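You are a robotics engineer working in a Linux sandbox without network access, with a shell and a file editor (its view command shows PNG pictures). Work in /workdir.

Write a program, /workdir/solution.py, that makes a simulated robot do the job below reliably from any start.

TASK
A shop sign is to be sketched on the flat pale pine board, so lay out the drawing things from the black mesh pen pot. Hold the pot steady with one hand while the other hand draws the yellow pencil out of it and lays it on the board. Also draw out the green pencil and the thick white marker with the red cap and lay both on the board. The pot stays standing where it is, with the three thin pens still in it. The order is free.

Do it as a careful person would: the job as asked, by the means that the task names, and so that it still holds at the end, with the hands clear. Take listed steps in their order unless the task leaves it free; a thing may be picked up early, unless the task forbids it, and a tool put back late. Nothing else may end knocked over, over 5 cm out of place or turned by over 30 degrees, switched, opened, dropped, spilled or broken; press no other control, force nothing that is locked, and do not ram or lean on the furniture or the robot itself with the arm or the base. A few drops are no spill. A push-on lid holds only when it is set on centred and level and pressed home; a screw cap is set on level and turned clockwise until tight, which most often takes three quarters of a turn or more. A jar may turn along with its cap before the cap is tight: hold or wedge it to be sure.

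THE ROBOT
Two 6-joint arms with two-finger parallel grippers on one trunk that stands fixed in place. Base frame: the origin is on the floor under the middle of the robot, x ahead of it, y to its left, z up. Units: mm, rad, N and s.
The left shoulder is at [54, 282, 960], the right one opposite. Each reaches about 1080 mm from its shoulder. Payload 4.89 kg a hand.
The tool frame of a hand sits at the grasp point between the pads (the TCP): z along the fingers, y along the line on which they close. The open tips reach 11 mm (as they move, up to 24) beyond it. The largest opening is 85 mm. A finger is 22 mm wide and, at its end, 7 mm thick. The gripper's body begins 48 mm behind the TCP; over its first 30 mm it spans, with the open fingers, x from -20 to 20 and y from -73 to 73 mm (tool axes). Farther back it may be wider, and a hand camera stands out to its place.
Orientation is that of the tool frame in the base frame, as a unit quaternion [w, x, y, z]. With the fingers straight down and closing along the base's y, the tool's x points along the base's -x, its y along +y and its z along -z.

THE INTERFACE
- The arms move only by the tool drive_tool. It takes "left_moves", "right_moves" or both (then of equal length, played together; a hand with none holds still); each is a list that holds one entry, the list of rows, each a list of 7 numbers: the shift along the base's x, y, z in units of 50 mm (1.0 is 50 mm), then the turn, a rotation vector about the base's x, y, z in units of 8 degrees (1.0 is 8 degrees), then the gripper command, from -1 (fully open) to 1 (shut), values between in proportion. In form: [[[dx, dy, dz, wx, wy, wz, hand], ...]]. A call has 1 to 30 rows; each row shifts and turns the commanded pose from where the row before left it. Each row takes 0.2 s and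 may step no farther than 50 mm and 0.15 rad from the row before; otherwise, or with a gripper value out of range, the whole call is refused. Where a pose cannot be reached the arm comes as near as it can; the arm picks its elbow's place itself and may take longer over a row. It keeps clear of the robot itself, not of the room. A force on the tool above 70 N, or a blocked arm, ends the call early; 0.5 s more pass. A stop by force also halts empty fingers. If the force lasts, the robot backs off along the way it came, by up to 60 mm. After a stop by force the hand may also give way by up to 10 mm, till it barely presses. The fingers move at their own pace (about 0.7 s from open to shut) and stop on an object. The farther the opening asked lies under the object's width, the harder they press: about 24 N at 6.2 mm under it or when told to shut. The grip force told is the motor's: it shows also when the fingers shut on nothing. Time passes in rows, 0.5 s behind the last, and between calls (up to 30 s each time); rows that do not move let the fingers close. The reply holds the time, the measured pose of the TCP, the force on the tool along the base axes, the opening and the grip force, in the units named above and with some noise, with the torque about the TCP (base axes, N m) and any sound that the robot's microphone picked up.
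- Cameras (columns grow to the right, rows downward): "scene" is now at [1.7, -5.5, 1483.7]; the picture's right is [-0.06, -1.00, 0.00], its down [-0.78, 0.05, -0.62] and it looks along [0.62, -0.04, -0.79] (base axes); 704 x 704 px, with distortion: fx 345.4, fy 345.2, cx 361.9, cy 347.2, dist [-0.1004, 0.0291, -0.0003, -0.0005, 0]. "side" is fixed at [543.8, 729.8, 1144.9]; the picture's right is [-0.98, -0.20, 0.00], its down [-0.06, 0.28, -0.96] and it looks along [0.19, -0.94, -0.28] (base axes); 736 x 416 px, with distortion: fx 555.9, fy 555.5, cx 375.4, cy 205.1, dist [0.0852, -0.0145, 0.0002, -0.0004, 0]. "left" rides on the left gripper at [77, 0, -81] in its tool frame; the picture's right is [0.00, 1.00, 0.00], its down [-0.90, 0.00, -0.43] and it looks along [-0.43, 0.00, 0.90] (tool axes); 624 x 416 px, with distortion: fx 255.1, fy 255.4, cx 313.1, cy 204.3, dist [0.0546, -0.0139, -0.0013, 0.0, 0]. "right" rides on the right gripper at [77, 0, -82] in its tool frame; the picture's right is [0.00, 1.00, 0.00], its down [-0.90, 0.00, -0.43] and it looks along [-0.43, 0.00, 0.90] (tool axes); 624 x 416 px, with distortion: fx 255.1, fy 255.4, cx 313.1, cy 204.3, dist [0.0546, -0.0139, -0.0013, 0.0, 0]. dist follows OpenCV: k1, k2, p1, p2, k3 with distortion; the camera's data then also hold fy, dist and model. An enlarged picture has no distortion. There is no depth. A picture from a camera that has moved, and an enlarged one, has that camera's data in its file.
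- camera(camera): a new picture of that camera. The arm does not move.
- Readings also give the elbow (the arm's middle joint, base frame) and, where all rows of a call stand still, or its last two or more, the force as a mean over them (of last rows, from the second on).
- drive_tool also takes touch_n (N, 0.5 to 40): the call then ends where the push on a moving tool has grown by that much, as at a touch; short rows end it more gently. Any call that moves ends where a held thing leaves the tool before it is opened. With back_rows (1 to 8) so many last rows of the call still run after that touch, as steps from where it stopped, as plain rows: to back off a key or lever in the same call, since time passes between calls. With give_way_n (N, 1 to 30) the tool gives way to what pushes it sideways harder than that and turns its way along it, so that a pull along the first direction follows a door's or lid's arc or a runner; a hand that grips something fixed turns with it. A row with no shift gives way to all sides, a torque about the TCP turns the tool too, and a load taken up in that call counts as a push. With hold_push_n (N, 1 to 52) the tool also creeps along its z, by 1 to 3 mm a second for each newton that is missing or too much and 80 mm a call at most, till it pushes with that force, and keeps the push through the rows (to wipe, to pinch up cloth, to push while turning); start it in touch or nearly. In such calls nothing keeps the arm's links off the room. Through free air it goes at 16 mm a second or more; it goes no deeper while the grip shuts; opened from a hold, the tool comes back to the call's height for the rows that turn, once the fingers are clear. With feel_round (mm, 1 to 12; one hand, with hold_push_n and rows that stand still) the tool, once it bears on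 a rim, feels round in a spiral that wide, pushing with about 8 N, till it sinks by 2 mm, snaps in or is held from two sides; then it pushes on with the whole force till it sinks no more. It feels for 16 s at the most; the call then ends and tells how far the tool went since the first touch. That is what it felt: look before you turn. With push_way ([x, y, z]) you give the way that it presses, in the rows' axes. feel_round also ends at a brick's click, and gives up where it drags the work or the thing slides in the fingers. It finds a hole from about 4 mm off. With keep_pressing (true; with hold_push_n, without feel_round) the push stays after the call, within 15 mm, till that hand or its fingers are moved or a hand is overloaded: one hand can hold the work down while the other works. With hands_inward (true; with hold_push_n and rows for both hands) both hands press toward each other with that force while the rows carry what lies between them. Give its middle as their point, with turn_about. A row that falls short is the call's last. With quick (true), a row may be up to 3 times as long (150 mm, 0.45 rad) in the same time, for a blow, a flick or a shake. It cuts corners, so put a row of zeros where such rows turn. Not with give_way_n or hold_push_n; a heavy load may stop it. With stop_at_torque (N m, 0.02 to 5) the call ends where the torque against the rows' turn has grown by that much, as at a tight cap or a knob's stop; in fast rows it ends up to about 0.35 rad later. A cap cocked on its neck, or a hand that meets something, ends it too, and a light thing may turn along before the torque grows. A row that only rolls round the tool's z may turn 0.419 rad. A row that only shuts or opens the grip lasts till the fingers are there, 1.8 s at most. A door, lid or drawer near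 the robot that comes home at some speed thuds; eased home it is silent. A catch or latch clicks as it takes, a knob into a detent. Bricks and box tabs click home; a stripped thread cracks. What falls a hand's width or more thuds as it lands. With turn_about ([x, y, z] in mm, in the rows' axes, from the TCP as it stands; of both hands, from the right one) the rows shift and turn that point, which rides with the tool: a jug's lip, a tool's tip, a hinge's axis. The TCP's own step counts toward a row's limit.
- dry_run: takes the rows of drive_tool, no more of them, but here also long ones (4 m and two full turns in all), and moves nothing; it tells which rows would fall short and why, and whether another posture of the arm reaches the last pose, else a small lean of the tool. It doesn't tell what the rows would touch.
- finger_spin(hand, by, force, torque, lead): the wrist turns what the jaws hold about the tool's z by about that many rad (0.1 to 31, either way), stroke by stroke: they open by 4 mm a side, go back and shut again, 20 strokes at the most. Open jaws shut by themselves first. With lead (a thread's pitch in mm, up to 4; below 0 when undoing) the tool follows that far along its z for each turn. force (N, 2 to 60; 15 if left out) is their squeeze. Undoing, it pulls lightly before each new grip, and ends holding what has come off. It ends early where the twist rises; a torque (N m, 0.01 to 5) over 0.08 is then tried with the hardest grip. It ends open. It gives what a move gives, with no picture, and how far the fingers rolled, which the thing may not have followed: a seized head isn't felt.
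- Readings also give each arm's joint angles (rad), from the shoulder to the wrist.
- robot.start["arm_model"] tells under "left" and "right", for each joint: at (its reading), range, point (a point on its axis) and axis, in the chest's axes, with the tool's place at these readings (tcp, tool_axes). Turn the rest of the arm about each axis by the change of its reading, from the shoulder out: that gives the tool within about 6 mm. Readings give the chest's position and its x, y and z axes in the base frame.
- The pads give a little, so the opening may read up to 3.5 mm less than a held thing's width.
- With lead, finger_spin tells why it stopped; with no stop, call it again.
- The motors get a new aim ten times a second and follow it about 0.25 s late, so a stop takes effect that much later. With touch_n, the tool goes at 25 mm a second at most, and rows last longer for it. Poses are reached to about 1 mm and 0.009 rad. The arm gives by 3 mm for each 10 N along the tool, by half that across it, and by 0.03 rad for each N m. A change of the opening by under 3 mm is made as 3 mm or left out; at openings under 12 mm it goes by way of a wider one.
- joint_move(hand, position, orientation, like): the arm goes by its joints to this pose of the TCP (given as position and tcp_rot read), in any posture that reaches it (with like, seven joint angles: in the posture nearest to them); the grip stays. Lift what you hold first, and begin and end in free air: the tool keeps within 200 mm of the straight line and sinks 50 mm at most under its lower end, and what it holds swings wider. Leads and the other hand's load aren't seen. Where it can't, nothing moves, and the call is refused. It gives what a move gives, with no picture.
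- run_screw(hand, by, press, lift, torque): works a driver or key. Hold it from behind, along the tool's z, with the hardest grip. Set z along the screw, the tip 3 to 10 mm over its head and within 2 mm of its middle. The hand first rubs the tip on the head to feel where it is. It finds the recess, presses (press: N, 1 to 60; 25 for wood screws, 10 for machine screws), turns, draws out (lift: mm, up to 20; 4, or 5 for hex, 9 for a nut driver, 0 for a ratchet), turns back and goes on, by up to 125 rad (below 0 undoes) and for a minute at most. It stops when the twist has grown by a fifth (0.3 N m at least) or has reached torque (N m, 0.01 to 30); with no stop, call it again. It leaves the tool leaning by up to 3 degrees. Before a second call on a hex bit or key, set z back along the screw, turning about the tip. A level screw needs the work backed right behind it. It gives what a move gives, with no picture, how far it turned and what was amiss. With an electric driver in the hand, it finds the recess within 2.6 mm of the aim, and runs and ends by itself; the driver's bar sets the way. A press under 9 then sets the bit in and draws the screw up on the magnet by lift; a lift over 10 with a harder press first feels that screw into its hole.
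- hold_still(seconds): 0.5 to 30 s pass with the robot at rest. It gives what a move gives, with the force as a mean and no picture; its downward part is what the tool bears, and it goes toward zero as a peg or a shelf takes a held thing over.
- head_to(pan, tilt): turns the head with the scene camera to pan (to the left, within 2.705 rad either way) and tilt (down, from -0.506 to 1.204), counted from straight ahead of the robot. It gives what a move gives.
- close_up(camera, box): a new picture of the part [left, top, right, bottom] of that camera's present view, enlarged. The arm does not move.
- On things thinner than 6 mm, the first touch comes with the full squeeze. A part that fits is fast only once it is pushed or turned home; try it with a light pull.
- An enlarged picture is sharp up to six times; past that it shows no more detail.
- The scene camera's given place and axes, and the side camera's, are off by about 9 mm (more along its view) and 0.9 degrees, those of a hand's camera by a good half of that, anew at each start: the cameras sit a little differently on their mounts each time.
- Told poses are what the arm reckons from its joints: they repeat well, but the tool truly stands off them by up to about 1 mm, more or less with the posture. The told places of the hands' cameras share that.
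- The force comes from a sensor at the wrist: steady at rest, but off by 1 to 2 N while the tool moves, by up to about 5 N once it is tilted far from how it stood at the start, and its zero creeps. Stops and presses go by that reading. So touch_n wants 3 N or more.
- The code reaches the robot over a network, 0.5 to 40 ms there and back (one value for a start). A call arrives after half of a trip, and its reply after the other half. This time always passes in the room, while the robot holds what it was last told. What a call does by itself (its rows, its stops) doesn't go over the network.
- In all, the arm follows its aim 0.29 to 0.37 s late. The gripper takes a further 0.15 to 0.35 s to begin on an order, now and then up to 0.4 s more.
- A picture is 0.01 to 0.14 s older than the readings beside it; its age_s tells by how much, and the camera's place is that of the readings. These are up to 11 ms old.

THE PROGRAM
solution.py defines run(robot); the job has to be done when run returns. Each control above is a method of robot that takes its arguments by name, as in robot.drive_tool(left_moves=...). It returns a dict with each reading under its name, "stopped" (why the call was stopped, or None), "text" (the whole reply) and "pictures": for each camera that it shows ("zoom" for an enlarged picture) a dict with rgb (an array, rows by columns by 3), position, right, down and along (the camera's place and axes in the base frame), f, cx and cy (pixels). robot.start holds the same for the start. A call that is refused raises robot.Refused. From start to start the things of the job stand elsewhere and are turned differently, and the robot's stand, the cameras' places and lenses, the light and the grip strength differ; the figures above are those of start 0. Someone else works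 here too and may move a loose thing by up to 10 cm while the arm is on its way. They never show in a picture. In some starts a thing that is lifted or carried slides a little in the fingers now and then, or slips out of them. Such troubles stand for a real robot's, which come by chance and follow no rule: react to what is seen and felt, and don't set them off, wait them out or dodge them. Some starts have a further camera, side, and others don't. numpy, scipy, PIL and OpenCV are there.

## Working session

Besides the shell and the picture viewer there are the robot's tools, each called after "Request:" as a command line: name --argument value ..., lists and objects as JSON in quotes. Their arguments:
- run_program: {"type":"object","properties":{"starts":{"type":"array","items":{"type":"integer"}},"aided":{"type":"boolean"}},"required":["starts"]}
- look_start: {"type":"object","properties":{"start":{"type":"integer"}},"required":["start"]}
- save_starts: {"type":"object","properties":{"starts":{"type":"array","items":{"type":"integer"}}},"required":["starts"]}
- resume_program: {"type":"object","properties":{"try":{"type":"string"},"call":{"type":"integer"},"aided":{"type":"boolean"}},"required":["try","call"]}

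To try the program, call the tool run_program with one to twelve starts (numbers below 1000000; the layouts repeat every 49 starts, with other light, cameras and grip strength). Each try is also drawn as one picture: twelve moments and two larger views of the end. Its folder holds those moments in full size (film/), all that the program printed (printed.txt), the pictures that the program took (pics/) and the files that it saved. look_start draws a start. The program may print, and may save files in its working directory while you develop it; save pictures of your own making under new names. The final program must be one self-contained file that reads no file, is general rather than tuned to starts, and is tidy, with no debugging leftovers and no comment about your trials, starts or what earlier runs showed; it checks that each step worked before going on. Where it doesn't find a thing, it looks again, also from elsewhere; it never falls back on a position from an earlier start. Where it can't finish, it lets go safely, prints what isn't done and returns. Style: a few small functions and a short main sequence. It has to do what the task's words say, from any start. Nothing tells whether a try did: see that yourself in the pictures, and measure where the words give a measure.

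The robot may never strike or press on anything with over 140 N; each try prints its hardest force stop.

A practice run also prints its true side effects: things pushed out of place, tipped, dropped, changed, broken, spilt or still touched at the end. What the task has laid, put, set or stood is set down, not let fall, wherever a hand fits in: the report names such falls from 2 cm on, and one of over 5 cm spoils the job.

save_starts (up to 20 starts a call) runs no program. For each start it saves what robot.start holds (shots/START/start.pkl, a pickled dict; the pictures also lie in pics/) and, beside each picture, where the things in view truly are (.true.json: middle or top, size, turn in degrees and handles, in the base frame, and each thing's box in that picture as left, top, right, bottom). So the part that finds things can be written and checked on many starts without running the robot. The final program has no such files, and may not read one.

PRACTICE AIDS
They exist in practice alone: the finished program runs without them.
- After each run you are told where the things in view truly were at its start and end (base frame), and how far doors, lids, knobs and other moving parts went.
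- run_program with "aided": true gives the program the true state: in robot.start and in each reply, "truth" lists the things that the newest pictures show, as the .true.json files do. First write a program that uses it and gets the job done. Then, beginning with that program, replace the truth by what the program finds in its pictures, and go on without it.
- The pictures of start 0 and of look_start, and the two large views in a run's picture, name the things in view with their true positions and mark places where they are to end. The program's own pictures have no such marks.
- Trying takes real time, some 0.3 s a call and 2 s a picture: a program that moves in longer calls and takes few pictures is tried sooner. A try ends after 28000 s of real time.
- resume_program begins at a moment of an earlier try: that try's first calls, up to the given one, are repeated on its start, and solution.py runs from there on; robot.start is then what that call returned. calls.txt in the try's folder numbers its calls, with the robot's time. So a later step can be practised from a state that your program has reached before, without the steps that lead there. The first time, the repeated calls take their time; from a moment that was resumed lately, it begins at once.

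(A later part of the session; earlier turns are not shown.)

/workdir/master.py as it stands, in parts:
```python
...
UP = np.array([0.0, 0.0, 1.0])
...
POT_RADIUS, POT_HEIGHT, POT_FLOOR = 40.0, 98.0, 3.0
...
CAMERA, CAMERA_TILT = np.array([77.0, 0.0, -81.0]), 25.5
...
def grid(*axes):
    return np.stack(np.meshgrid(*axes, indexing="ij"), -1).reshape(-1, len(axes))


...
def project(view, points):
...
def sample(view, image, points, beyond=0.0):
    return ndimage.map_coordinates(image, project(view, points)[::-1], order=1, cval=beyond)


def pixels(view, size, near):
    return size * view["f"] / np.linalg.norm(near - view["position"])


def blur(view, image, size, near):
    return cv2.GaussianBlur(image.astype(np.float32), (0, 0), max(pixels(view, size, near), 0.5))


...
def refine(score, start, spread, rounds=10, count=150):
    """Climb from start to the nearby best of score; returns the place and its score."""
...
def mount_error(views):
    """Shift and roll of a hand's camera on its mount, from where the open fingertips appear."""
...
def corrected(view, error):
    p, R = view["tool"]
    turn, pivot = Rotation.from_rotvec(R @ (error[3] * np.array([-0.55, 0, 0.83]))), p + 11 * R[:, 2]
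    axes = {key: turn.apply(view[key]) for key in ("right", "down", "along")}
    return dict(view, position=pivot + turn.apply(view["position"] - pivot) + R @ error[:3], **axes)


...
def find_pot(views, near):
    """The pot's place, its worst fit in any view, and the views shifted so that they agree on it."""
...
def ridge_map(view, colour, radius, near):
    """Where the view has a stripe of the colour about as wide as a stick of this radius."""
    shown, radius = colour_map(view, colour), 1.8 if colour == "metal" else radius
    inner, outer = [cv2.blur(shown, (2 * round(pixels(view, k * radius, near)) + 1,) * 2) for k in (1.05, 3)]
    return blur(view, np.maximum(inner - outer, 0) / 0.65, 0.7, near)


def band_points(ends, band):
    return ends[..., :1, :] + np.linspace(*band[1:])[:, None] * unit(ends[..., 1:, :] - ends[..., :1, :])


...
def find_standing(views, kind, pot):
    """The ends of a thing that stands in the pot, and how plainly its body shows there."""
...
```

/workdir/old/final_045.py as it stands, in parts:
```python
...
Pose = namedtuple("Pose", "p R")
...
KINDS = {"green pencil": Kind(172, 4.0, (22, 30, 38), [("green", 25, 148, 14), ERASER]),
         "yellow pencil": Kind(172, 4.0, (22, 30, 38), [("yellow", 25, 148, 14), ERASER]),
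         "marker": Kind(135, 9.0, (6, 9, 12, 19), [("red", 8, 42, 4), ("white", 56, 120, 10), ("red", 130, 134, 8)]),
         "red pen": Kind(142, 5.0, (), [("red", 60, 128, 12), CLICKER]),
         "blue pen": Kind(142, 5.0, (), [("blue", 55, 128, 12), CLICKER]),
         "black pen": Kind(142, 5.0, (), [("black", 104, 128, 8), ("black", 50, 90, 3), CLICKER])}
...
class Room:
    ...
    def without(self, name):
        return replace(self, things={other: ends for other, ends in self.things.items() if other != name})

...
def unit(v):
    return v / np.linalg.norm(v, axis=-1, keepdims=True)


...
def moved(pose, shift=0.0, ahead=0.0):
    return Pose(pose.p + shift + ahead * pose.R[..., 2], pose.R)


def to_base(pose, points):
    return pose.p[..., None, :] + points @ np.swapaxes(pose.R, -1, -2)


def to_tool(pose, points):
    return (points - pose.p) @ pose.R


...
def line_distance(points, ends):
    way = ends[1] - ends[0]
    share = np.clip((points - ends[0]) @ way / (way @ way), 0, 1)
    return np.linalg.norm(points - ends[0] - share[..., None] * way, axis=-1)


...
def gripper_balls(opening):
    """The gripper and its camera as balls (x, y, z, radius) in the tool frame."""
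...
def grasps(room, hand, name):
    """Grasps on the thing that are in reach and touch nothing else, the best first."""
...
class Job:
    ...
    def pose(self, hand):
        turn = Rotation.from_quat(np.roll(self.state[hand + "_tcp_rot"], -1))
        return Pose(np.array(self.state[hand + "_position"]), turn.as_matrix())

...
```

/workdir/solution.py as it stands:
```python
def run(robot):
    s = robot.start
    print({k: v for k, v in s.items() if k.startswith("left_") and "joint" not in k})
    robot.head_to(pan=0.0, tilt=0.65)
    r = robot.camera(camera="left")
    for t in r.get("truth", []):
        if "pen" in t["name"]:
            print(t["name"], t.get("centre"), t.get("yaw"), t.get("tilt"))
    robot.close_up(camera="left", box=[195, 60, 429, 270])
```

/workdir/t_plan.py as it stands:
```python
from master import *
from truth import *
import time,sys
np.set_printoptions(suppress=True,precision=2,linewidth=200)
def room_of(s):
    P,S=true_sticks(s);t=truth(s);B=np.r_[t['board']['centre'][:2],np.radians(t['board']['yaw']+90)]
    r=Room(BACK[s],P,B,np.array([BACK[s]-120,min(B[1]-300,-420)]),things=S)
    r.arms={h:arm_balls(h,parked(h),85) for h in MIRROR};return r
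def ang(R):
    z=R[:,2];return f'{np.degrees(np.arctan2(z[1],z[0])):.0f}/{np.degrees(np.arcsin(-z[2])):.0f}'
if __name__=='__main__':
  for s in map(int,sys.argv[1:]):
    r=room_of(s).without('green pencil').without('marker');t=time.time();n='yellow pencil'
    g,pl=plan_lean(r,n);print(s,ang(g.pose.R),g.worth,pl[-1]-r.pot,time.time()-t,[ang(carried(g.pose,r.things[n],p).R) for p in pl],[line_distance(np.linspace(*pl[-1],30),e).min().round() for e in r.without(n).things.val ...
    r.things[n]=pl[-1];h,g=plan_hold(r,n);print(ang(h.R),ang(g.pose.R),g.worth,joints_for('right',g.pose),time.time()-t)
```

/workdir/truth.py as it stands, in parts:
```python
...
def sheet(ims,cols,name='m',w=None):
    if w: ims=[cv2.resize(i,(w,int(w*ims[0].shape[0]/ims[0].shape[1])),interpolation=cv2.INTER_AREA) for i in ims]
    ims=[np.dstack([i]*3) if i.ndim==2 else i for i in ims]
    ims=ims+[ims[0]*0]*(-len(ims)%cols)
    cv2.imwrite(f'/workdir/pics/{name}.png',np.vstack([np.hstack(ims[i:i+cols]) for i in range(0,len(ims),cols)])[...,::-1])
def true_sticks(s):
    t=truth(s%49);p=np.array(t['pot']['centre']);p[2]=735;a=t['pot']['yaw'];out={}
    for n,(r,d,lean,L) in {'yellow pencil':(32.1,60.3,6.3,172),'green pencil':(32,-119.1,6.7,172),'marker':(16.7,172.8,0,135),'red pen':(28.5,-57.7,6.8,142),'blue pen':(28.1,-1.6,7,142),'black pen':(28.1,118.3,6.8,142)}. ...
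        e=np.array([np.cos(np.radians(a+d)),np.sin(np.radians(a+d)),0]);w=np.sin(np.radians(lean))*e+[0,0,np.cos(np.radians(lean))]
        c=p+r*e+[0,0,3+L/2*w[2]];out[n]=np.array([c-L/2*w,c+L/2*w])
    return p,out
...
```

View /workdir/pics/m.png

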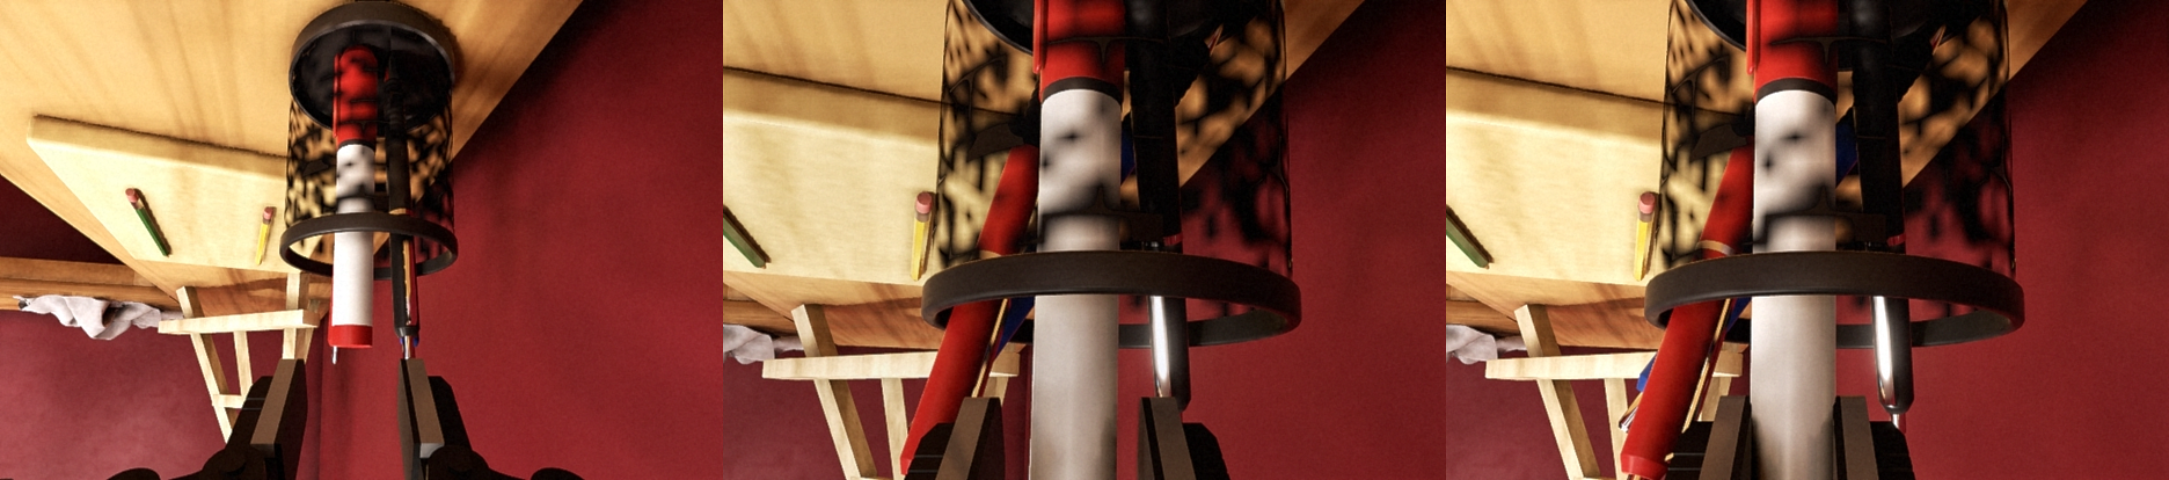

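```bash
cd /workdir && cp old/final_045.py solution.py && cat > t_51.py <<'E'
from t_plan import *
from scipy.spatial.transform import Rotation as Ro
P=lambda p,q:Pose(np.array(p,float),Ro.from_quat(np.roll(q,-1)).as_matrix())
g=P([841.8, 16.8, 869.9],[0.361, 0.552, 0.688, -0.304])
r=room_of(13).without('green pencil').without('yellow pencil')
for n in r.things: r.things[n]=r.things[n]+[0,-0.7,0]
print(ang(g.R))
for n,e in r.things.items(): print(n,e.round(1).tolist(),'tool',to_tool(g,e[1]).round(1),to_tool(g,e[1]-15*unit(e[1]-e[0])).round(1),to_tool(g,e[1]-30*unit(e[1]-e[0])).round(1))
B=gripper_balls(28.3)
for back in range(60,-1,-5):
    c=to_base(moved(g,ahead=-back),B[:,:3]);o=[]
    for n in ('black pen','red pen','blue pen','marker'):
        f,t=r.things[n];d=line_distance(c,[f,t-3*unit(t-f)])-KINDS[n].radius-B[:,3];o.append((n[:4],d.min().round(1).item(),B[d.argmin()].round().tolist()))
    print(back,o[0],o[1][:2],o[2][:2],o[3][:2])
for G in grasps(r,'left','marker')[:5]+grasps(r,'right','marker')[:3]: print(G.hand,ang(G.pose.R),G.pose.p,G.worth)
E
python3 t_51.py
```

```text
-79/34
marker [[844.5, 7.3, 738.0], [844.5, 7.3, 873.0]] tool [-8.1  0.7  6.5] [ 4.4  1.  14.8] [16.9  1.2 23.1]
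red pen [[850.9, -25.4, 738.0], [847.5, -41.8, 879.0]] tool [-40.   -6.7  43.7] [-26.7  -5.7  50.6] [-13.4  -4.7  57.5]
blue pen [[868.6, -19.6, 738.0], [880.7, -32.0, 878.9]] tool [-38.9  27.8  41. ] [-25.7  27.1  48. ] [-12.4  26.5  55. ]
black pen [[860.3, 13.3, 738.0], [864.9, 29.4, 879.0]] tool [ -3.8  25.  -11.7] [ 7.8 24.5 -2.1] [19.3 23.9  7.5]
60 ('blac', 22.5, [0.0, 18.0, 20.0, 4.0]) ('red ', 82.2) ('blue', 79.2) ('mark', 38.4)
55 ('blac', 17.7, [0.0, 18.0, 20.0, 4.0]) ('red ', 77.5) ('blue', 74.6) ('mark', 33.7)
50 ('blac', 12.9, [0.0, 18.0, 20.0, 4.0]) ('red ', 72.9) ('blue', 69.9) ('mark', 29.1)
45 ('blac', 8.3, [0.0, 18.0, 20.0, 4.0]) ('red ', 68.3) ('blue', 65.4) ('mark', 24.6)
40 ('blac', 4.0, [0.0, 18.0, 20.0, 4.0]) ('red ', 63.8) ('blue', 60.8) ('mark', 20.2)
35 ('blac', 0.5, [0.0, 18.0, 20.0, 4.0]) ('red ', 59.4) ('blue', 56.4) ('mark', 16.1)
30 ('blac', -2.1, [0.0, 20.0, 12.0, 7.0]) ('red ', 55.0) ('blue', 52.0) ('mark', 12.3)
25 ('blac', -5.9, [0.0, 20.0, 12.0, 7.0]) ('red ', 50.7) ('blue', 47.6) ('mark', 8.9)
20 ('blac', -7.3, [0.0, 20.0, 12.0, 7.0]) ('red ', 46.3) ('blue', 43.2) ('mark', 6.3)
15 ('blac', -5.9, [0.0, 20.0, 12.0, 7.0]) ('red ', 42.1) ('blue', 38.9) ('mark', 4.8)
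10 ('blac', -7.3, [0.0, 20.0, 2.0, 7.0]) ('red ', 37.8) ('blue', 34.5) ('mark', 4.4)
5 ('blac', -5.9, [0.0, 20.0, 2.0, 7.0]) ('red ', 33.6) ('blue', 30.2) ('mark', 3.8)
0 ('blac', -7.3, [0.0, 20.0, -8.0, 7.0]) ('red ', 29.4) ('blue', 25.9) ('mark', 3.3)
left 17/34 [832.62   3.75 862.39] 18.496298616990313
left 17/30 [832.09   3.59 861.5 ] 18.418810173512355
left 14/34 [832.49   4.21 862.39] 18.38741566348211
left 17/26 [831.62   3.45 860.58] 18.353563639200768
left 19/26 [831.78   2.95 860.58] 18.337491751107514
right 17/34 [832.62   3.75 862.39] 18.496298616990313
right 17/30 [832.09   3.59 861.5 ] 18.418810173512355
right 19/22 [831.38   2.81 859.62] 18.41521566548222
```

```bash
cd /workdir && cat runs/045_start3051/pics/105_zoom.json; echo; cat runs/045_start3051/pics/130_left.json; echo; cat runs/045_start3051/pics/000_left.json; echo;  cat runs/045_start3051/pics/118_zoom.json; echo; cat runs/048_start3051/pics/127_left.json; cat debug.py
```

```text
{"position": [624.1, -111.7, 960.1], "right": [-0.4238, 0.9057, 0.0013], "down": [0.4241, 0.1972, 0.8839], "along": [0.8003, 0.3751, -0.4677], "f": 507.6, "cx": 312.1, "cy": 205.2, "age_s": 0.126}
{"position": [755.4, -185.6, 1041.8], "right": [-0.9964, 0.0854, 0.0], "down": [0.0851, 0.9924, -0.0891], "along": [-0.0076, -0.0888, -0.9961], "f": 255.1, "cx": 313.1, "cy": 204.3, "fy": 255.4, "dist": [0.0546, -0.0139, -0.0013, 0.0, 0], "model": "radial", "age_s": 0.125}
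{"position": [596.2, 269.0, 1147.0], "right": [0.0018, 1.0, -0.001], "down": [0.9025, -0.0012, 0.4308], "along": [0.4308, -0.0017, -0.9025], "f": 255.1, "cx": 313.1, "cy": 204.3, "fy": 255.4, "dist": [0.0546, -0.0139, -0.0013, 0.0, 0], "model": "radial", "age_s": 0.107}
{"position": [626.5, -241.6, 1065.5], "right": [-0.1712, 0.9853, -0.0008], "down": [0.925, 0.161, 0.3442], "along": [0.3393, 0.0582, -0.9389], "f": 344.8, "cx": 313.3, "cy": 201.6, "age_s": 0.133}
{"position": [819.2, 125.3, 849.5], "right": [0.9785, 0.2056, -0.0205], "down": [0.0493, -0.1356, 0.9896], "along": [0.2007, -0.9692, -0.1427], "f": 255.1, "cx": 313.1, "cy": 204.3, "fy": 255.4, "dist": [0.0546, -0.0139, -0.0013, 0.0, 0], "model": "radial", "age_s": 0.138}

import pickle, sys
LOG, SEEN, JOB = [], {}, []
def note(job, *words):
    print(f"[{job.state['clock']:.0f}]", *[np.round(np.array(w, float), 2).tolist() if isinstance(w, (np.ndarray, float, np.floating)) else w for w in words], file=open("log.txt", "a"))
def keep(job, view, reply):
    f = sys._getframe(1); tag = f.f_code.co_name
    if tag == 'picture': f = f.f_back; tag = f.f_code.co_name
    if tag == 'view_from': f = f.f_back; tag = f.f_code.co_name
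    tag += ' ' + str(f.f_locals.get('name', ''))
    for t in reply.get("truth") or []:
        if t["name"] in ("pen pot", "pine board"):
            now = np.r_[t["centre"], t["yaw"]]
            if np.abs(SEEN.setdefault(t["name"], now) - now).max() > 3.5: note(job, "TRUTH MOVED", t["name"], SEEN[t["name"]], now, tag); SEEN[t["name"]] = now
    pic = dict(view, rgb=cv2.imencode('.png', view['rgb'])[1])
    if 'tool' in pic: pic['tool'] = tuple(pic['tool'])
    LOG.append(dict(tag=tag.strip(), pic=pic, truth=reply.get('truth'), clock=job.state['clock']))
_run = run
def run(robot):
    try: _run(robot)
    finally: pickle.dump(LOG, open("views.pkl", "wb"))
```

```bash
cd /workdir && cat > raw.py <<'E'
"""Rebuild the surveys of a final-build run from its saved pictures."""
from master import *
from truth import *
import os,re
A=np.array([[0,1,0],[-np.cos(np.radians(25.5)),0,-np.sin(np.radians(25.5))],[-np.sin(np.radians(25.5)),0,np.cos(np.radians(25.5))]])
def load(run,n):
    v={k:(np.array(x) if isinstance(x,list) else x) for k,x in json.load(open(f'{run}/pics/{n}.json')).items()}
    v['rgb']=cv2.imread(f'{run}/pics/{n}.png')[...,::-1].copy()
    R=np.array([v['right'],v['down'],v['along']]).T@A
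    v['tool']=Pose(v['position']-R@CAMERA,R)
    return v
def surveys(run):
    N=sorted(p[:-5] for p in os.listdir(run+'/pics') if p.endswith('zoom.json'))
    J=[json.load(open(f'{run}/pics/{n}.json')) for n in N];out=[];cur=[]
    for n,j in zip(N,J):
        if 495<j['f']<520: cur.append(n)
        else:
            if len(cur)==5: out.append(cur+[n])
            cur=[]
    return out
def calibrated_views(run,S,k,pot):
    V=[[load(run,n) for n in s] for s in S[:k+1]]
    e={'left':mount_error([v for s in V for v in s[:3]][-8:]),'right':mount_error([v for s in V for v in s[3:]][-8:])}
    vs=[corrected(v,e['left' if i<3 else 'right']) for i,v in enumerate(V[k][:5])]
    return find_pot(vs,pot)
def draw(vs,sticks,name='m',box=(170,40,450,400),zoom=1.3):
    T=[]
    for v in vs:
        im=cv2.resize(v['rgb'],None,fx=zoom,fy=zoom,interpolation=cv2.INTER_CUBIC)
        for e,c in sticks:
            u,w=project(v,np.linspace(*e,15))
            for a,b in zip(u,w): cv2.circle(im,(int((a+.5)*zoom),int((b+.5)*zoom)),1,c,-1)
        T.append(im[int(box[1]*zoom):int(box[3]*zoom),int(box[0]*zoom):int(box[2]*zoom)])
    sheet(T,5,name)
if __name__=='__main__':
    np.set_printoptions(suppress=True,precision=1,linewidth=200)
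    run='runs/045_start3051';S=surveys(run);P,T=true_sticks(13)
    for k in range(3):
        pot,fit,vs=calibrated_views(run,S,k,P);print(S[k],pot,fit)
        for n in ('marker','red pen','blue pen','black pen'):
            e,f=find_standing(vs,KINDS[n],pot);print('  ',n,round(f,2),(e-pot-(T[n]-P)).round(1).tolist())
    draw(vs,[(e,(0,255,255)),(T[n]-P+pot,(0,255,0))])
E
python3 raw.py
```

```text
['009_zoom', '011_zoom', '014_zoom', '018_zoom', '020_zoom', '023_zoom'] [856.6  -6.2 735. ] 0.44259152
   marker 0.59 [[-1.3, 0.2, 0.0], [1.0, -0.1, -0.0]]
   red pen 0.34 [[0.1, 0.1, 0.0], [-2.4, -0.3, -0.1]]
   blue pen 0.49 [[1.8, 1.0, 0.0], [-0.7, 1.7, 0.3]]
   black pen 0.31 [[-1.7, -4.7, 0.0], [-1.9, -2.6, -0.3]]
['051_zoom', '053_zoom', '056_zoom', '060_zoom', '062_zoom', '065_zoom'] [856.9  -6.7 735. ] 0.45053262
   marker 0.61 [[-1.0, 1.2, 0.0], [1.2, -0.3, -0.0]]
   red pen 0.44 [[0.1, -0.2, 0.0], [-2.6, -0.1, -0.1]]
   blue pen 0.52 [[0.4, 1.9, 0.0], [-0.7, 2.0, 0.1]]
   black pen 0.29 [[-2.6, -6.0, 0.0], [-1.8, -2.3, -0.5]]
['105_zoom', '107_zoom', '110_zoom', '113_zoom', '116_zoom', '118_zoom'] [856.2  -7.8 735. ] 0.4859871
   marker 0.61 [[-0.9, 0.7, 0.0], [1.9, 0.1, -0.0]]
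   red pen 0.44 [[-0.2, -0.1, 0.0], [-2.7, -0.1, -0.1]]
   blue pen 0.53 [[1.7, 2.0, 0.0], [1.7, 3.7, 0.1]]
   black pen 0.4 [[11.2, -25.8, 0.0], [-25.8, -53.5, -3.2]]
```

View /workdir/pics/m.png

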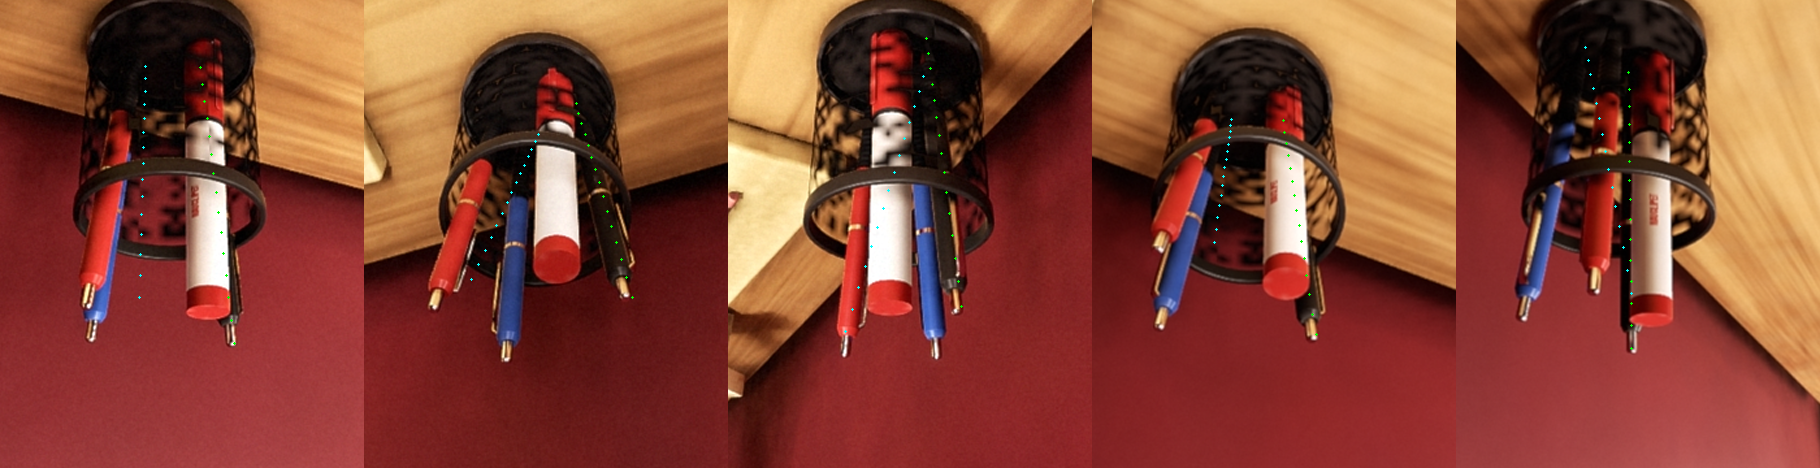

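```bash
cd /workdir && cat > t_bc.py <<'E'
from raw import *
from multiprocessing import Pool
def one(run):
    try:
        s=int(run.split('start')[1]);S=surveys(run)[:4];P,T=true_sticks(s)
        V=[[load(run,n) for n in x] for x in S]
        e={'left':mount_error([v for s in V for v in s[:3]][:6]),'right':mount_error([v for s in V for v in s[3:]][:6])}
        out=[]
        for k,x in enumerate(S):
            pot,fit,vs=find_pot([corrected(v,e['left' if i<3 else 'right']) for i,v in enumerate(V[k][:5])],P)
            for v,n in zip(vs,x): v['rgb']=f'{run}/pics/{n}.png';v['tool']=None
            out.append(dict(run=run,k=k,pot=pot,fit=fit,views=vs,true={n:t-P+pot for n,t in T.items()}))
        return out
    except Exception as ex: print(run,repr(ex));return []
if __name__=='__main__':
    runs=[r for r in sorted(glob.glob('runs/0*')) if int(r[5:8]) in (18,19,20,21,22,27,28,29,30,31,33,39,40,45)]
    R=sum(Pool(2).map(one,runs,1),[]);pickle.dump(R,open('surv.pkl','wb'));print(len(runs),len(R))
E
export OMP_NUM_THREADS=1 OPENBLAS_NUM_THREADS=1; time python3 t_bc.py
```

```text
154 572
real	2m33.710s
user	4m19.946s
sys	0m26.553s
```

```bash
cd /workdir && cat > t_bk.py <<'E'
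from raw import *
from multiprocessing import Pool
np.set_printoptions(suppress=True,precision=1,linewidth=200)
R=pickle.load(open('surv.pkl','rb'))
def vs_of(r): return [dict(v,rgb=cv2.imread(v['rgb'])[...,::-1].copy()) for v in r['views']]
def one(r):
    vs=vs_of(r);return {n:find_standing(vs,KINDS[n],r['pot']) for n in KINDS}
if __name__=='__main__':
    F=Pool(2).map(one,R,4);pickle.dump(F,open('found0.pkl','wb'))
    for r,f in zip(R,F):
        d={n:np.linalg.norm(f[n][0][1]-r['true'][n][1]) for n in ('red pen','blue pen','black pen')}
        if max(d.values())>7: print(r['run'][5:],r['k'],int(r['run'].split('start')[1])%49,{n[:4]:(round(x),round(float(f[n][1]),2)) for n,x in d.items()})
E
export OMP_NUM_THREADS=1 OPENBLAS_NUM_THREADS=1; time python3 t_bk.py
```

```text
018_start26 0 26 {'red ': (3, 0.46), 'blue': (2, 0.44), 'blac': (7, 0.47)}
018_start39 0 39 {'red ': (4, 0.37), 'blue': (2, 0.5), 'blac': (8, 0.48)}
018_start39 1 39 {'red ': (2, 0.43), 'blue': (2, 0.52), 'blac': (7, 0.49)}
018_start39 2 39 {'red ': (1, 0.45), 'blue': (3, 0.5), 'blac': (9, 0.48)}
019_start103 3 5 {'red ': (3, 0.42), 'blue': (7, 0.56), 'blac': (3, 0.59)}
020_start54 2 5 {'red ': (1, 0.4), 'blue': (7, 0.57), 'blac': (1, 0.6)}
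020_start54 3 5 {'red ': (2, 0.41), 'blue': (7, 0.55), 'blac': (2, 0.57)}
021_start1032 3 3 {'red ': (0, 0.45), 'blue': (8, 0.41), 'blac': (3, 0.58)}
021_start1035 2 6 {'red ': (1, 0.38), 'blue': (8, 0.28), 'blac': (3, 0.5)}
021_start1039 2 10 {'red ': (2, 0.34), 'blue': (7, 0.53), 'blac': (2, 0.45)}
022_start1045 3 16 {'red ': (2, 0.23), 'blue': (5, 0.54), 'blac': (28, 0.38)}
022_start1053 2 24 {'red ': (1, 0.31), 'blue': (3, 0.46), 'blac': (7, 0.48)}
022_start1053 3 24 {'red ': (1, 0.31), 'blue': (5, 0.5), 'blac': (7, 0.46)}
029_start1047 2 18 {'red ': (3, 0.41), 'blue': (3, 0.43), 'blac': (55, 0.41)}
029_start1047 3 18 {'red ': (3, 0.41), 'blue': (3, 0.42), 'blac': (55, 0.45)}
029_start2006 0 46 {'red ': (3, 0.44), 'blue': (2, 0.39), 'blac': (8, 0.36)}
029_start2006 1 46 {'red ': (3, 0.48), 'blue': (2, 0.41), 'blac': (7, 0.35)}
030_start3000 0 11 {'red ': (4, 0.24), 'blue': (1, 0.61), 'blac': (7, 0.39)}
030_start3002 1 13 {'red ': (3, 0.44), 'blue': (2, 0.48), 'blac': (61, 0.45)}
031_start3013 0 24 {'red ': (6, 0.39), 'blue': (5, 0.33), 'blac': (8, 0.45)}
031_start3013 1 24 {'red ': (6, 0.41), 'blue': (1, 0.34), 'blac': (7, 0.43)}
031_start3013 2 24 {'red ': (7, 0.41), 'blue': (2, 0.36), 'blac': (7, 0.42)}
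031_start3013 3 24 {'red ': (7, 0.41), 'blue': (1, 0.34), 'blac': (8, 0.42)}
031_start3015 0 26 {'red ': (2, 0.41), 'blue': (2, 0.44), 'blac': (8, 0.54)}
033_start3024 3 35 {'red ': (66, 0.19), 'blue': (78, 0.45), 'blac': (77, 0.47)}
033_start3028 0 39 {'red ': (1, 0.36), 'blue': (1, 0.55), 'blac': (7, 0.45)}
033_start3028 1 39 {'red ': (1, 0.44), 'blue': (1, 0.49), 'blac': (8, 0.45)}
033_start3029 2 40 {'red ': (2, 0.34), 'blue': (7, 0.63), 'blac': (2, 0.62)}
040_start3039 2 1 {'red ': (2, 0.39), 'blue': (4, 0.49), 'blac': (9, 0.37)}
040_start3044 2 6 {'red ': (7, 0.36), 'blue': (5, 0.49), 'blac': (5, 0.54)}
045_start3049 2 11 {'red ': (3, 0.35), 'blue': (3, 0.54), 'blac': (7, 0.7)}
045_start3051 2 13 {'red ': (3, 0.44), 'blue': (4, 0.53), 'blac': (59, 0.4)}
045_start3051 3 13 {'red ': (64, 0.38), 'blue': (77, 0.26), 'blac': (76, 0.28)}
045_start3053 2 15 {'red ': (0, 0.3), 'blue': (7, 0.64), 'blac': (22, 0.24)}
045_start3053 3 15 {'red ': (1, 0.33), 'blue': (7, 0.61), 'blac': (21, 0.21)}
045_start3085 0 47 {'red ': (7, 0.25), 'blue': (0, 0.55), 'blac': (3, 0.39)}
real	8m51.073s
user	15m22.470s
sys	1m55.765s
```

```bash
cd /workdir && cat > t_bv.py <<'E'
from t_bk import *
import sys
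F=pickle.load(open('found0.pkl','rb'))
rows=[]
for key in sys.argv[1:]:
    run,k=key.split('/');i=[j for j,r in enumerate(R) if r['run'].endswith(run) and r['k']==int(k)][0];r=R[i];vs=vs_of(r)
    A_,B_=[],[]
    for v in vs:
        u,w=project(v,r['pot']+[0,0,105]);u=int(u);w=int(w)
        m=ridge_map(v,'black',5,r['pot']+98*UP)
        im=v['rgb'].copy()
        for e,c in ((F[i]['black pen'][0],(0,255,255)),(r['true']['black pen'],(0,255,0))):
            for a,b in zip(*project(v,np.linspace(*e,10))): cv2.circle(im,(int(a+.5),int(b+.5)),1,c,-1)
        A_.append(im[w-100:w+100,u-90:u+90]);B_.append(np.dstack([(np.clip(m,0,1)*255).astype(np.uint8)]*3)[w-100:w+100,u-90:u+90])
    rows.append(np.hstack(A_+B_))
cv2.imwrite('pics/m.png',np.vstack(rows)[...,::-1])
E
python3 t_bv.py 3051/2 3002/1 1047/2 1045/3 3053/2 018_start39/2
```

```text
(no output)
```

View /workdir/pics/m.png

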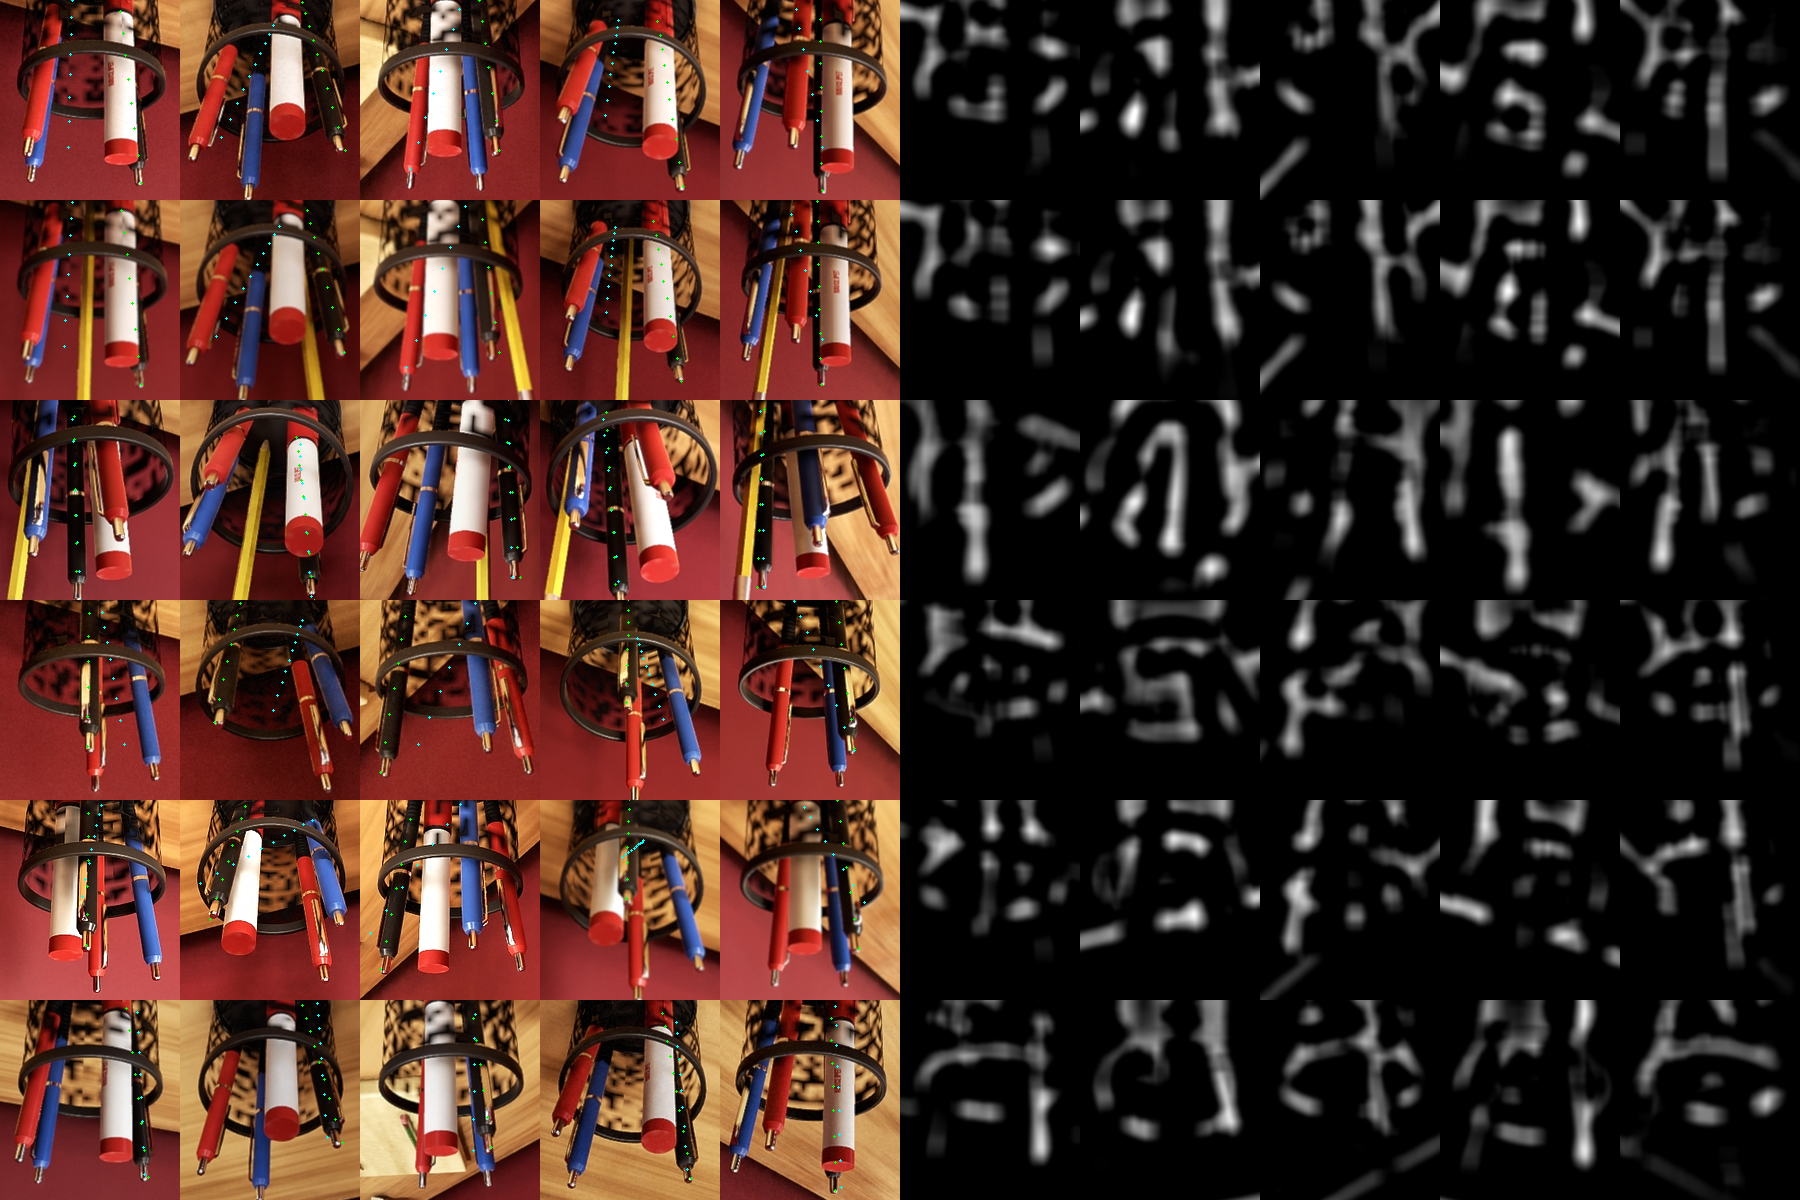

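```bash
cd /workdir && cat > t_bm.py <<'E'
from t_bk import *
import master,sys
F=pickle.load(open('found0.pkl','rb'))
bad=lambda r:(r['run'][5:],r['k']) in (('033_start3024',3),('045_start3051',3))
err=lambda i:np.linalg.norm(F[i]['black pen'][0][1]-R[i]['true']['black pen'][1])
I=[i for i,r in enumerate(R) if not bad(r) and (err(i)>6.5 or F[i]['black pen'][1]<0.3 or i%7==0)]
def maps(v,near):
    r,g,b=np.moveaxis(cv2.GaussianBlur(v['rgb'].astype(np.float32),(0,0),0.7),-1,0);most=np.max([r,g,b],0);least=np.min([r,g,b],0)
    ramp=lambda x,a,b:np.clip((x-a)/(b-a),0,1)
    def ridge(sh,radius):
        inner,outer=[cv2.blur(sh,(2*round(pixels(v,k*radius,near))+1,)*2) for k in (1.05,3)]
        return blur(v,np.maximum(inner-outer,0)/0.65,0.7,near)
    k0=ramp(most,70,35);k1=ramp(most,95,55)*ramp((most-least)/(most+15),0.62,0.42)
    k2=ramp(most,120,70)*ramp(np.maximum(r-2*g,b-1.3*g),25,5)
    return dict(r0=ridge(k0,5),r1=ridge(k1,5),r2=ridge(k2,5),p0=blur(v,k0,2,near),p1=blur(v,k1,2,near),p2=blur(v,k2,2,near),m=ridge_map(v,'metal',5,near))
V={'now':([('r0',104,128,8),('r0',50,90,3),('m',135,141,3)],0,0),
 'lean':([('r0',104,128,8),('r0',50,90,3),('m',135,141,3)],0.005,0),
 'click':([('r0',104,128,8),('r0',50,90,3),('m',135,141,8)],0.005,0.02),
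 'r1':([('r1',104,130,8),('r1',50,90,3),('m',135,141,8)],0.005,0.02),
 'r2':([('r2',104,130,8),('r2',50,90,3),('m',135,141,8)],0.005,0.02),
 'r2hi':([('r2',108,132,8),('r2',50,100,4),('m',135,141,8)],0.005,0.02),
 'r2p2':([('r2',104,130,6),('p2',60,130,6),('m',135,141,8)],0.005,0.02),
 'p2':([('p2',40,132,12),('m',135,141,8)],0.005,0.02),
}
disc=lambda step:[xy for xy in grid(*[np.arange(-36,37,step)]*2) if np.hypot(*xy)<33]
tries=np.array([[*a,*b] for a in disc(9.0) for b in disc(3.0)])
def one(i):
    r=R[i];vs=vs_of(r);pot=r['pot'];M=[maps(v,pot+98*UP) for v in vs];T=r['true']['black pen'];out={}
    line=lambda xy:pot+np.insert(xy.reshape(-1,2,2),2,[POT_FLOOR,POT_HEIGHT],axis=2)
    top=lambda xy:band_points(line(xy),('',142,142,1))[:,0]
    others=np.array([F[i][n][0][1] for n in ('red pen','blue pen')])
    for name,(bands,lean,excl) in V.items():
        def fit(xy):
            e=line(xy);rad=np.linalg.norm(xy.reshape(-1,2,2),axis=-1)
            s=np.concatenate([sample(v,m[b[0]],band_points(e,b)) for v,m in zip(vs,M) for b in bands],-1).mean(-1)
            return s-0.02*np.maximum(rad-32,0).sum(-1)-lean*np.maximum(28-rad[:,1],0)-excl*np.maximum(10-distance.cdist(top(xy),others).min(1),0)
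        s=fit(tries);far=np.linalg.norm(top(tries)-T[1],axis=1)>14
        sp=np.array([4,4,1.5,1.5]);isfar=lambda xy:np.linalg.norm(top(xy)-T[1],axis=1)>14
        a,fa=refine(lambda xy:fit(xy)-isfar(xy),tries[np.argmax(s-far)],sp);b,fb=refine(lambda xy:fit(xy)+isfar(xy)-1,tries[np.argmax(s+far)],sp);fb=fit(b[None])[0]
        e=line(a)[0];pts=band_points(e,('',115,140,3))
        out[name]=(fa-fb,line_distance(pts,np.array([T[0],T[1]+20*unit(T[1]-T[0])])).mean(),np.linalg.norm(e[0]-T[0]),fa)
    return out
if __name__=='__main__':
    O=Pool(2).map(one,I,2);pickle.dump((I,O),open('bm.pkl','wb'));np.set_printoptions(precision=3);print(len(I))
    for n in V:
        a=np.array([o[n] for o in O]);print(n,'margin',np.sort(a[:,0])[:7],np.median(a[:,0]).round(3),'err',np.percentile(a[:,1],[50,90,100]).round(1),'foot',np.percentile(a[:,2],[50,90,100]).round(1),[R[I[j]]['run'][5:]+'/'+str(R[I[j]]['k']) for j in np.argsort(a[:,0])[:3]])
E
export OMP_NUM_THREADS=1 OPENBLAS_NUM_THREADS=1; time python3 t_bm.py
```

```text
132
now margin [-0.343 -0.265 -0.008 -0.     0.     0.015  0.024] 0.099 err [ 2.7  5.9 14.4] foot [ 6.4 12.3 40.7] ['029_start1047/3', '029_start1047/2', '045_start3053/3']
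lean margin [-0.357 -0.299 -0.007 -0.     0.     0.015  0.024] 0.105 err [ 2.7  5.7 11. ] foot [ 6.4 12.3 32.8] ['029_start1047/3', '029_start1047/2', '045_start3053/3']
click margin [-0.438 -0.392 -0.066 -0.031 -0.009  0.008  0.01 ] 0.103 err [ 2.7  6.  11. ] foot [ 8.4 14.  36.5] ['029_start1047/3', '029_start1047/2', '045_start3053/3']
r1 margin [-0.425 -0.397 -0.006  0.007  0.019  0.021  0.022] 0.102 err [2.9 6.2 7.9] foot [ 7.7 13.1 38.8] ['029_start1047/3', '029_start1047/2', '045_start3053/3']
r2 margin [-0.443 -0.424 -0.049 -0.009 -0.007 -0.005  0.004] 0.118 err [2.8 6.2 9.3] foot [ 8.2 12.5 44.3] ['029_start1047/3', '029_start1047/2', '045_start3053/0']
r2hi margin [-0.446 -0.425 -0.043 -0.009  0.002  0.004  0.006] 0.124 err [2.8 6.2 8.8] foot [ 8.8 13.  44.3] ['029_start1047/3', '029_start1047/2', '045_start3053/0']
r2p2 margin [-0.469 -0.443 -0.071 -0.021 -0.02  -0.012  0.006] 0.114 err [ 2.9  6.2 12.6] foot [ 7.4 11.9 42.8] ['029_start1047/3', '029_start1047/2', '029_start2006/0']
p2 margin [-0.426 -0.382 -0.176 -0.097 -0.062 -0.059 -0.04 ] 0.074 err [2.9 6.2 8.9] foot [ 6.8 13.4 38. ] ['029_start1047/3', '029_start1047/2', '029_start2006/0']
real	1m47.978s
user	3m25.211s
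sys	0m4.088s
```

```bash
cd /workdir && cat > t_bn.py <<'E'
from t_bm import *
I=[i for i in I if not (R[i]['run'].endswith('029_start1047') and R[i]['k']>1)]
B=lambda k:[(k,104,130,8),(k,50,90,3),('m',135,141,3)]
lin=lambda w:(lambda s:(s@np.array(w)/sum(w)).mean(0))
V={'now':(B('r0'),lin([8,3,3]),0,0),
 'r1':(B('r1'),lin([8,3,3]),0,0),
 'r1 lean':(B('r1'),lin([8,3,3]),0.005,0),
 'r1 lean c5':(B('r1'),lin([8,3,5]),0.005,0),
 'r1 lean c5 ex':(B('r1'),lin([8,3,5]),0.005,0.02),
 'r1 lean c8 ex':(B('r1'),lin([8,3,8]),0.005,0.02),
 'r1 lean b6':(B('r1'),lin([8,6,5]),0.005,0),
 'r1 sq':(B('r1'),lambda s:np.sqrt(((s@np.array([8,3,5])/16)**2).mean(0)),0.005,0),
 'r1 prod':(B('r1'),lambda s:np.sqrt((s[...,:2]@[0.7,0.3]*(0.1+s[...,2])).mean(0)),0.005,0),
 'r1 prod all':(B('r1'),lambda s:np.sqrt((s[...,:2]@[0.7,0.3]).mean(0)*(s[...,2].mean(0))),0.005,0),
 'r2 lean c5':(B('r2'),lin([8,3,5]),0.005,0),
}
def one(i):
    r=R[i];vs=vs_of(r);pot=r['pot'];M=[maps(v,pot+98*UP) for v in vs];T=r['true']['black pen'];out={}
    line=lambda xy:pot+np.insert(xy.reshape(-1,2,2),2,[POT_FLOOR,POT_HEIGHT],axis=2)
    top=lambda xy:band_points(line(xy),('',142,142,1))[:,0]
    others=np.array([F[i][n][0][1] for n in ('red pen','blue pen')])
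    for name,(bands,mix,lean,excl) in V.items():
        def fit(xy):
            e=line(xy);rad=np.linalg.norm(xy.reshape(-1,2,2),axis=-1)
            s=mix(np.array([np.stack([sample(v,m[b[0]],band_points(e,b)).mean(-1) for b in bands],-1) for v,m in zip(vs,M)]))
            return s-0.02*np.maximum(rad-32,0).sum(-1)-lean*np.maximum(28-rad[:,1],0)-excl*np.maximum(10-distance.cdist(top(xy),others).min(1),0)
        isfar=lambda xy:np.linalg.norm(top(xy)-T[1],axis=1)>20
        s=fit(tries);far=isfar(tries);sp=np.array([4,4,1.5,1.5])
        a,fa=refine(lambda xy:fit(xy)-isfar(xy),tries[np.argmax(s-far)],sp);b,fb=refine(lambda xy:fit(xy)+isfar(xy)-1,tries[np.argmax(s+far)],sp);fb=fit(b[None])[0]
        e=line(a)[0];pts=band_points(e,('',115,140,3))
        out[name]=((fa-fb)/fa,line_distance(pts,np.array([T[0],T[1]+20*unit(T[1]-T[0])])).mean(),np.linalg.norm(e[0]-T[0]),(s[~far].max()-s[far].max())/fa)
    return out
if __name__=='__main__':
    O=Pool(2).map(one,I,2);np.set_printoptions(precision=2);print(len(I))
    for n in V:
        a=np.array([o[n] for o in O]);print(f'{n:14}','margin',np.sort(a[:,0])[:6],np.median(a[:,0]).round(2),'coarse',np.sort(a[:,3])[:4],'err',np.percentile(a[:,1],[50,90,100]).round(1),[R[I[j]]['run'][14:]+'/'+str(R[I[j]]['k']) for j in np.argsort(a[:,0])[:4]])
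E
export OMP_NUM_THREADS=1 OPENBLAS_NUM_THREADS=1; time python3 t_bn.py
```

```text
130
now            margin [-0.02  0.03  0.08  0.08  0.09  0.1 ] 0.32 coarse [-0.01 -0.    0.02  0.02] err [2.7 5.6 7.9] ['3053/3', '3053/2', '3053/1', '3053/0']
r1             margin [-0.04 -0.01  0.01  0.02  0.04  0.04] 0.35 coarse [-0.05 -0.02  0.03  0.06] err [2.9 5.8 7.3] ['1061/1', '1061/1', '1061/0', '28/0']
r1 lean        margin [-0.04 -0.01  0.01  0.02  0.04  0.04] 0.36 coarse [-0.05 -0.02  0.03  0.06] err [2.9 5.8 6.9] ['1061/1', '1061/1', '1061/0', '28/0']
r1 lean c5     margin [-0.03  0.    0.02  0.03  0.05  0.08] 0.35 coarse [0.01 0.03 0.07 0.08] err [2.9 6.1 7.6] ['1061/1', '1061/1', '1061/0', '1061/0']
r1 lean c5 ex  margin [0.09 0.1  0.1  0.12 0.17 0.17] 0.37 coarse [0.01 0.03 0.11 0.12] err [2.9 6.1 7.6] ['3053/3', '3013/0', '28/0', '28/1']
r1 lean c8 ex  margin [-0.03  0.02  0.08  0.09  0.1   0.11] 0.34 coarse [0.01 0.04 0.04 0.06] err [3.  6.3 7.8] ['3053/3', '3013/0', '3053/2', '3053/1']
r1 lean b6     margin [-0.11 -0.08 -0.05 -0.02 -0.01 -0.  ] 0.34 coarse [-0.02 -0.    0.01  0.01] err [2.8 6.  7.8] ['1061/1', '1061/1', '1061/0', '1061/0']
r1 sq          margin [-0.03 -0.01  0.02  0.03  0.07  0.09] 0.29 coarse [0.05 0.07 0.08 0.08] err [2.9 5.8 7.1] ['1061/1', '1061/1', '1061/0', '1061/0']
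r1 prod        margin [-0.04  0.    0.02  0.02  0.02  0.02] 0.24 coarse [-0.05  0.04  0.04  0.05] err [3.1 6.4 8.7] ['3015/1', '3013/0', '3459/1', '1039/0']
r1 prod all    margin [-0.05 -0.05 -0.02 -0.02 -0.02 -0.02] 0.27 coarse [-0.05 -0.02 -0.01  0.01] err [3.1 6.3 8.3] ['1061/1', '3053/2', '3053/3', '1061/1']
r2 lean c5     margin [-0.04 -0.04 -0.03 -0.    0.05  0.06] 0.38 coarse [-0.22 -0.05 -0.04 -0.03] err [2.8 6.  7.5] ['3026/0', '3053/0', '2006/0', '326/0']
real	2m25.957s
user	4m20.871s
sys	0m15.998s
```

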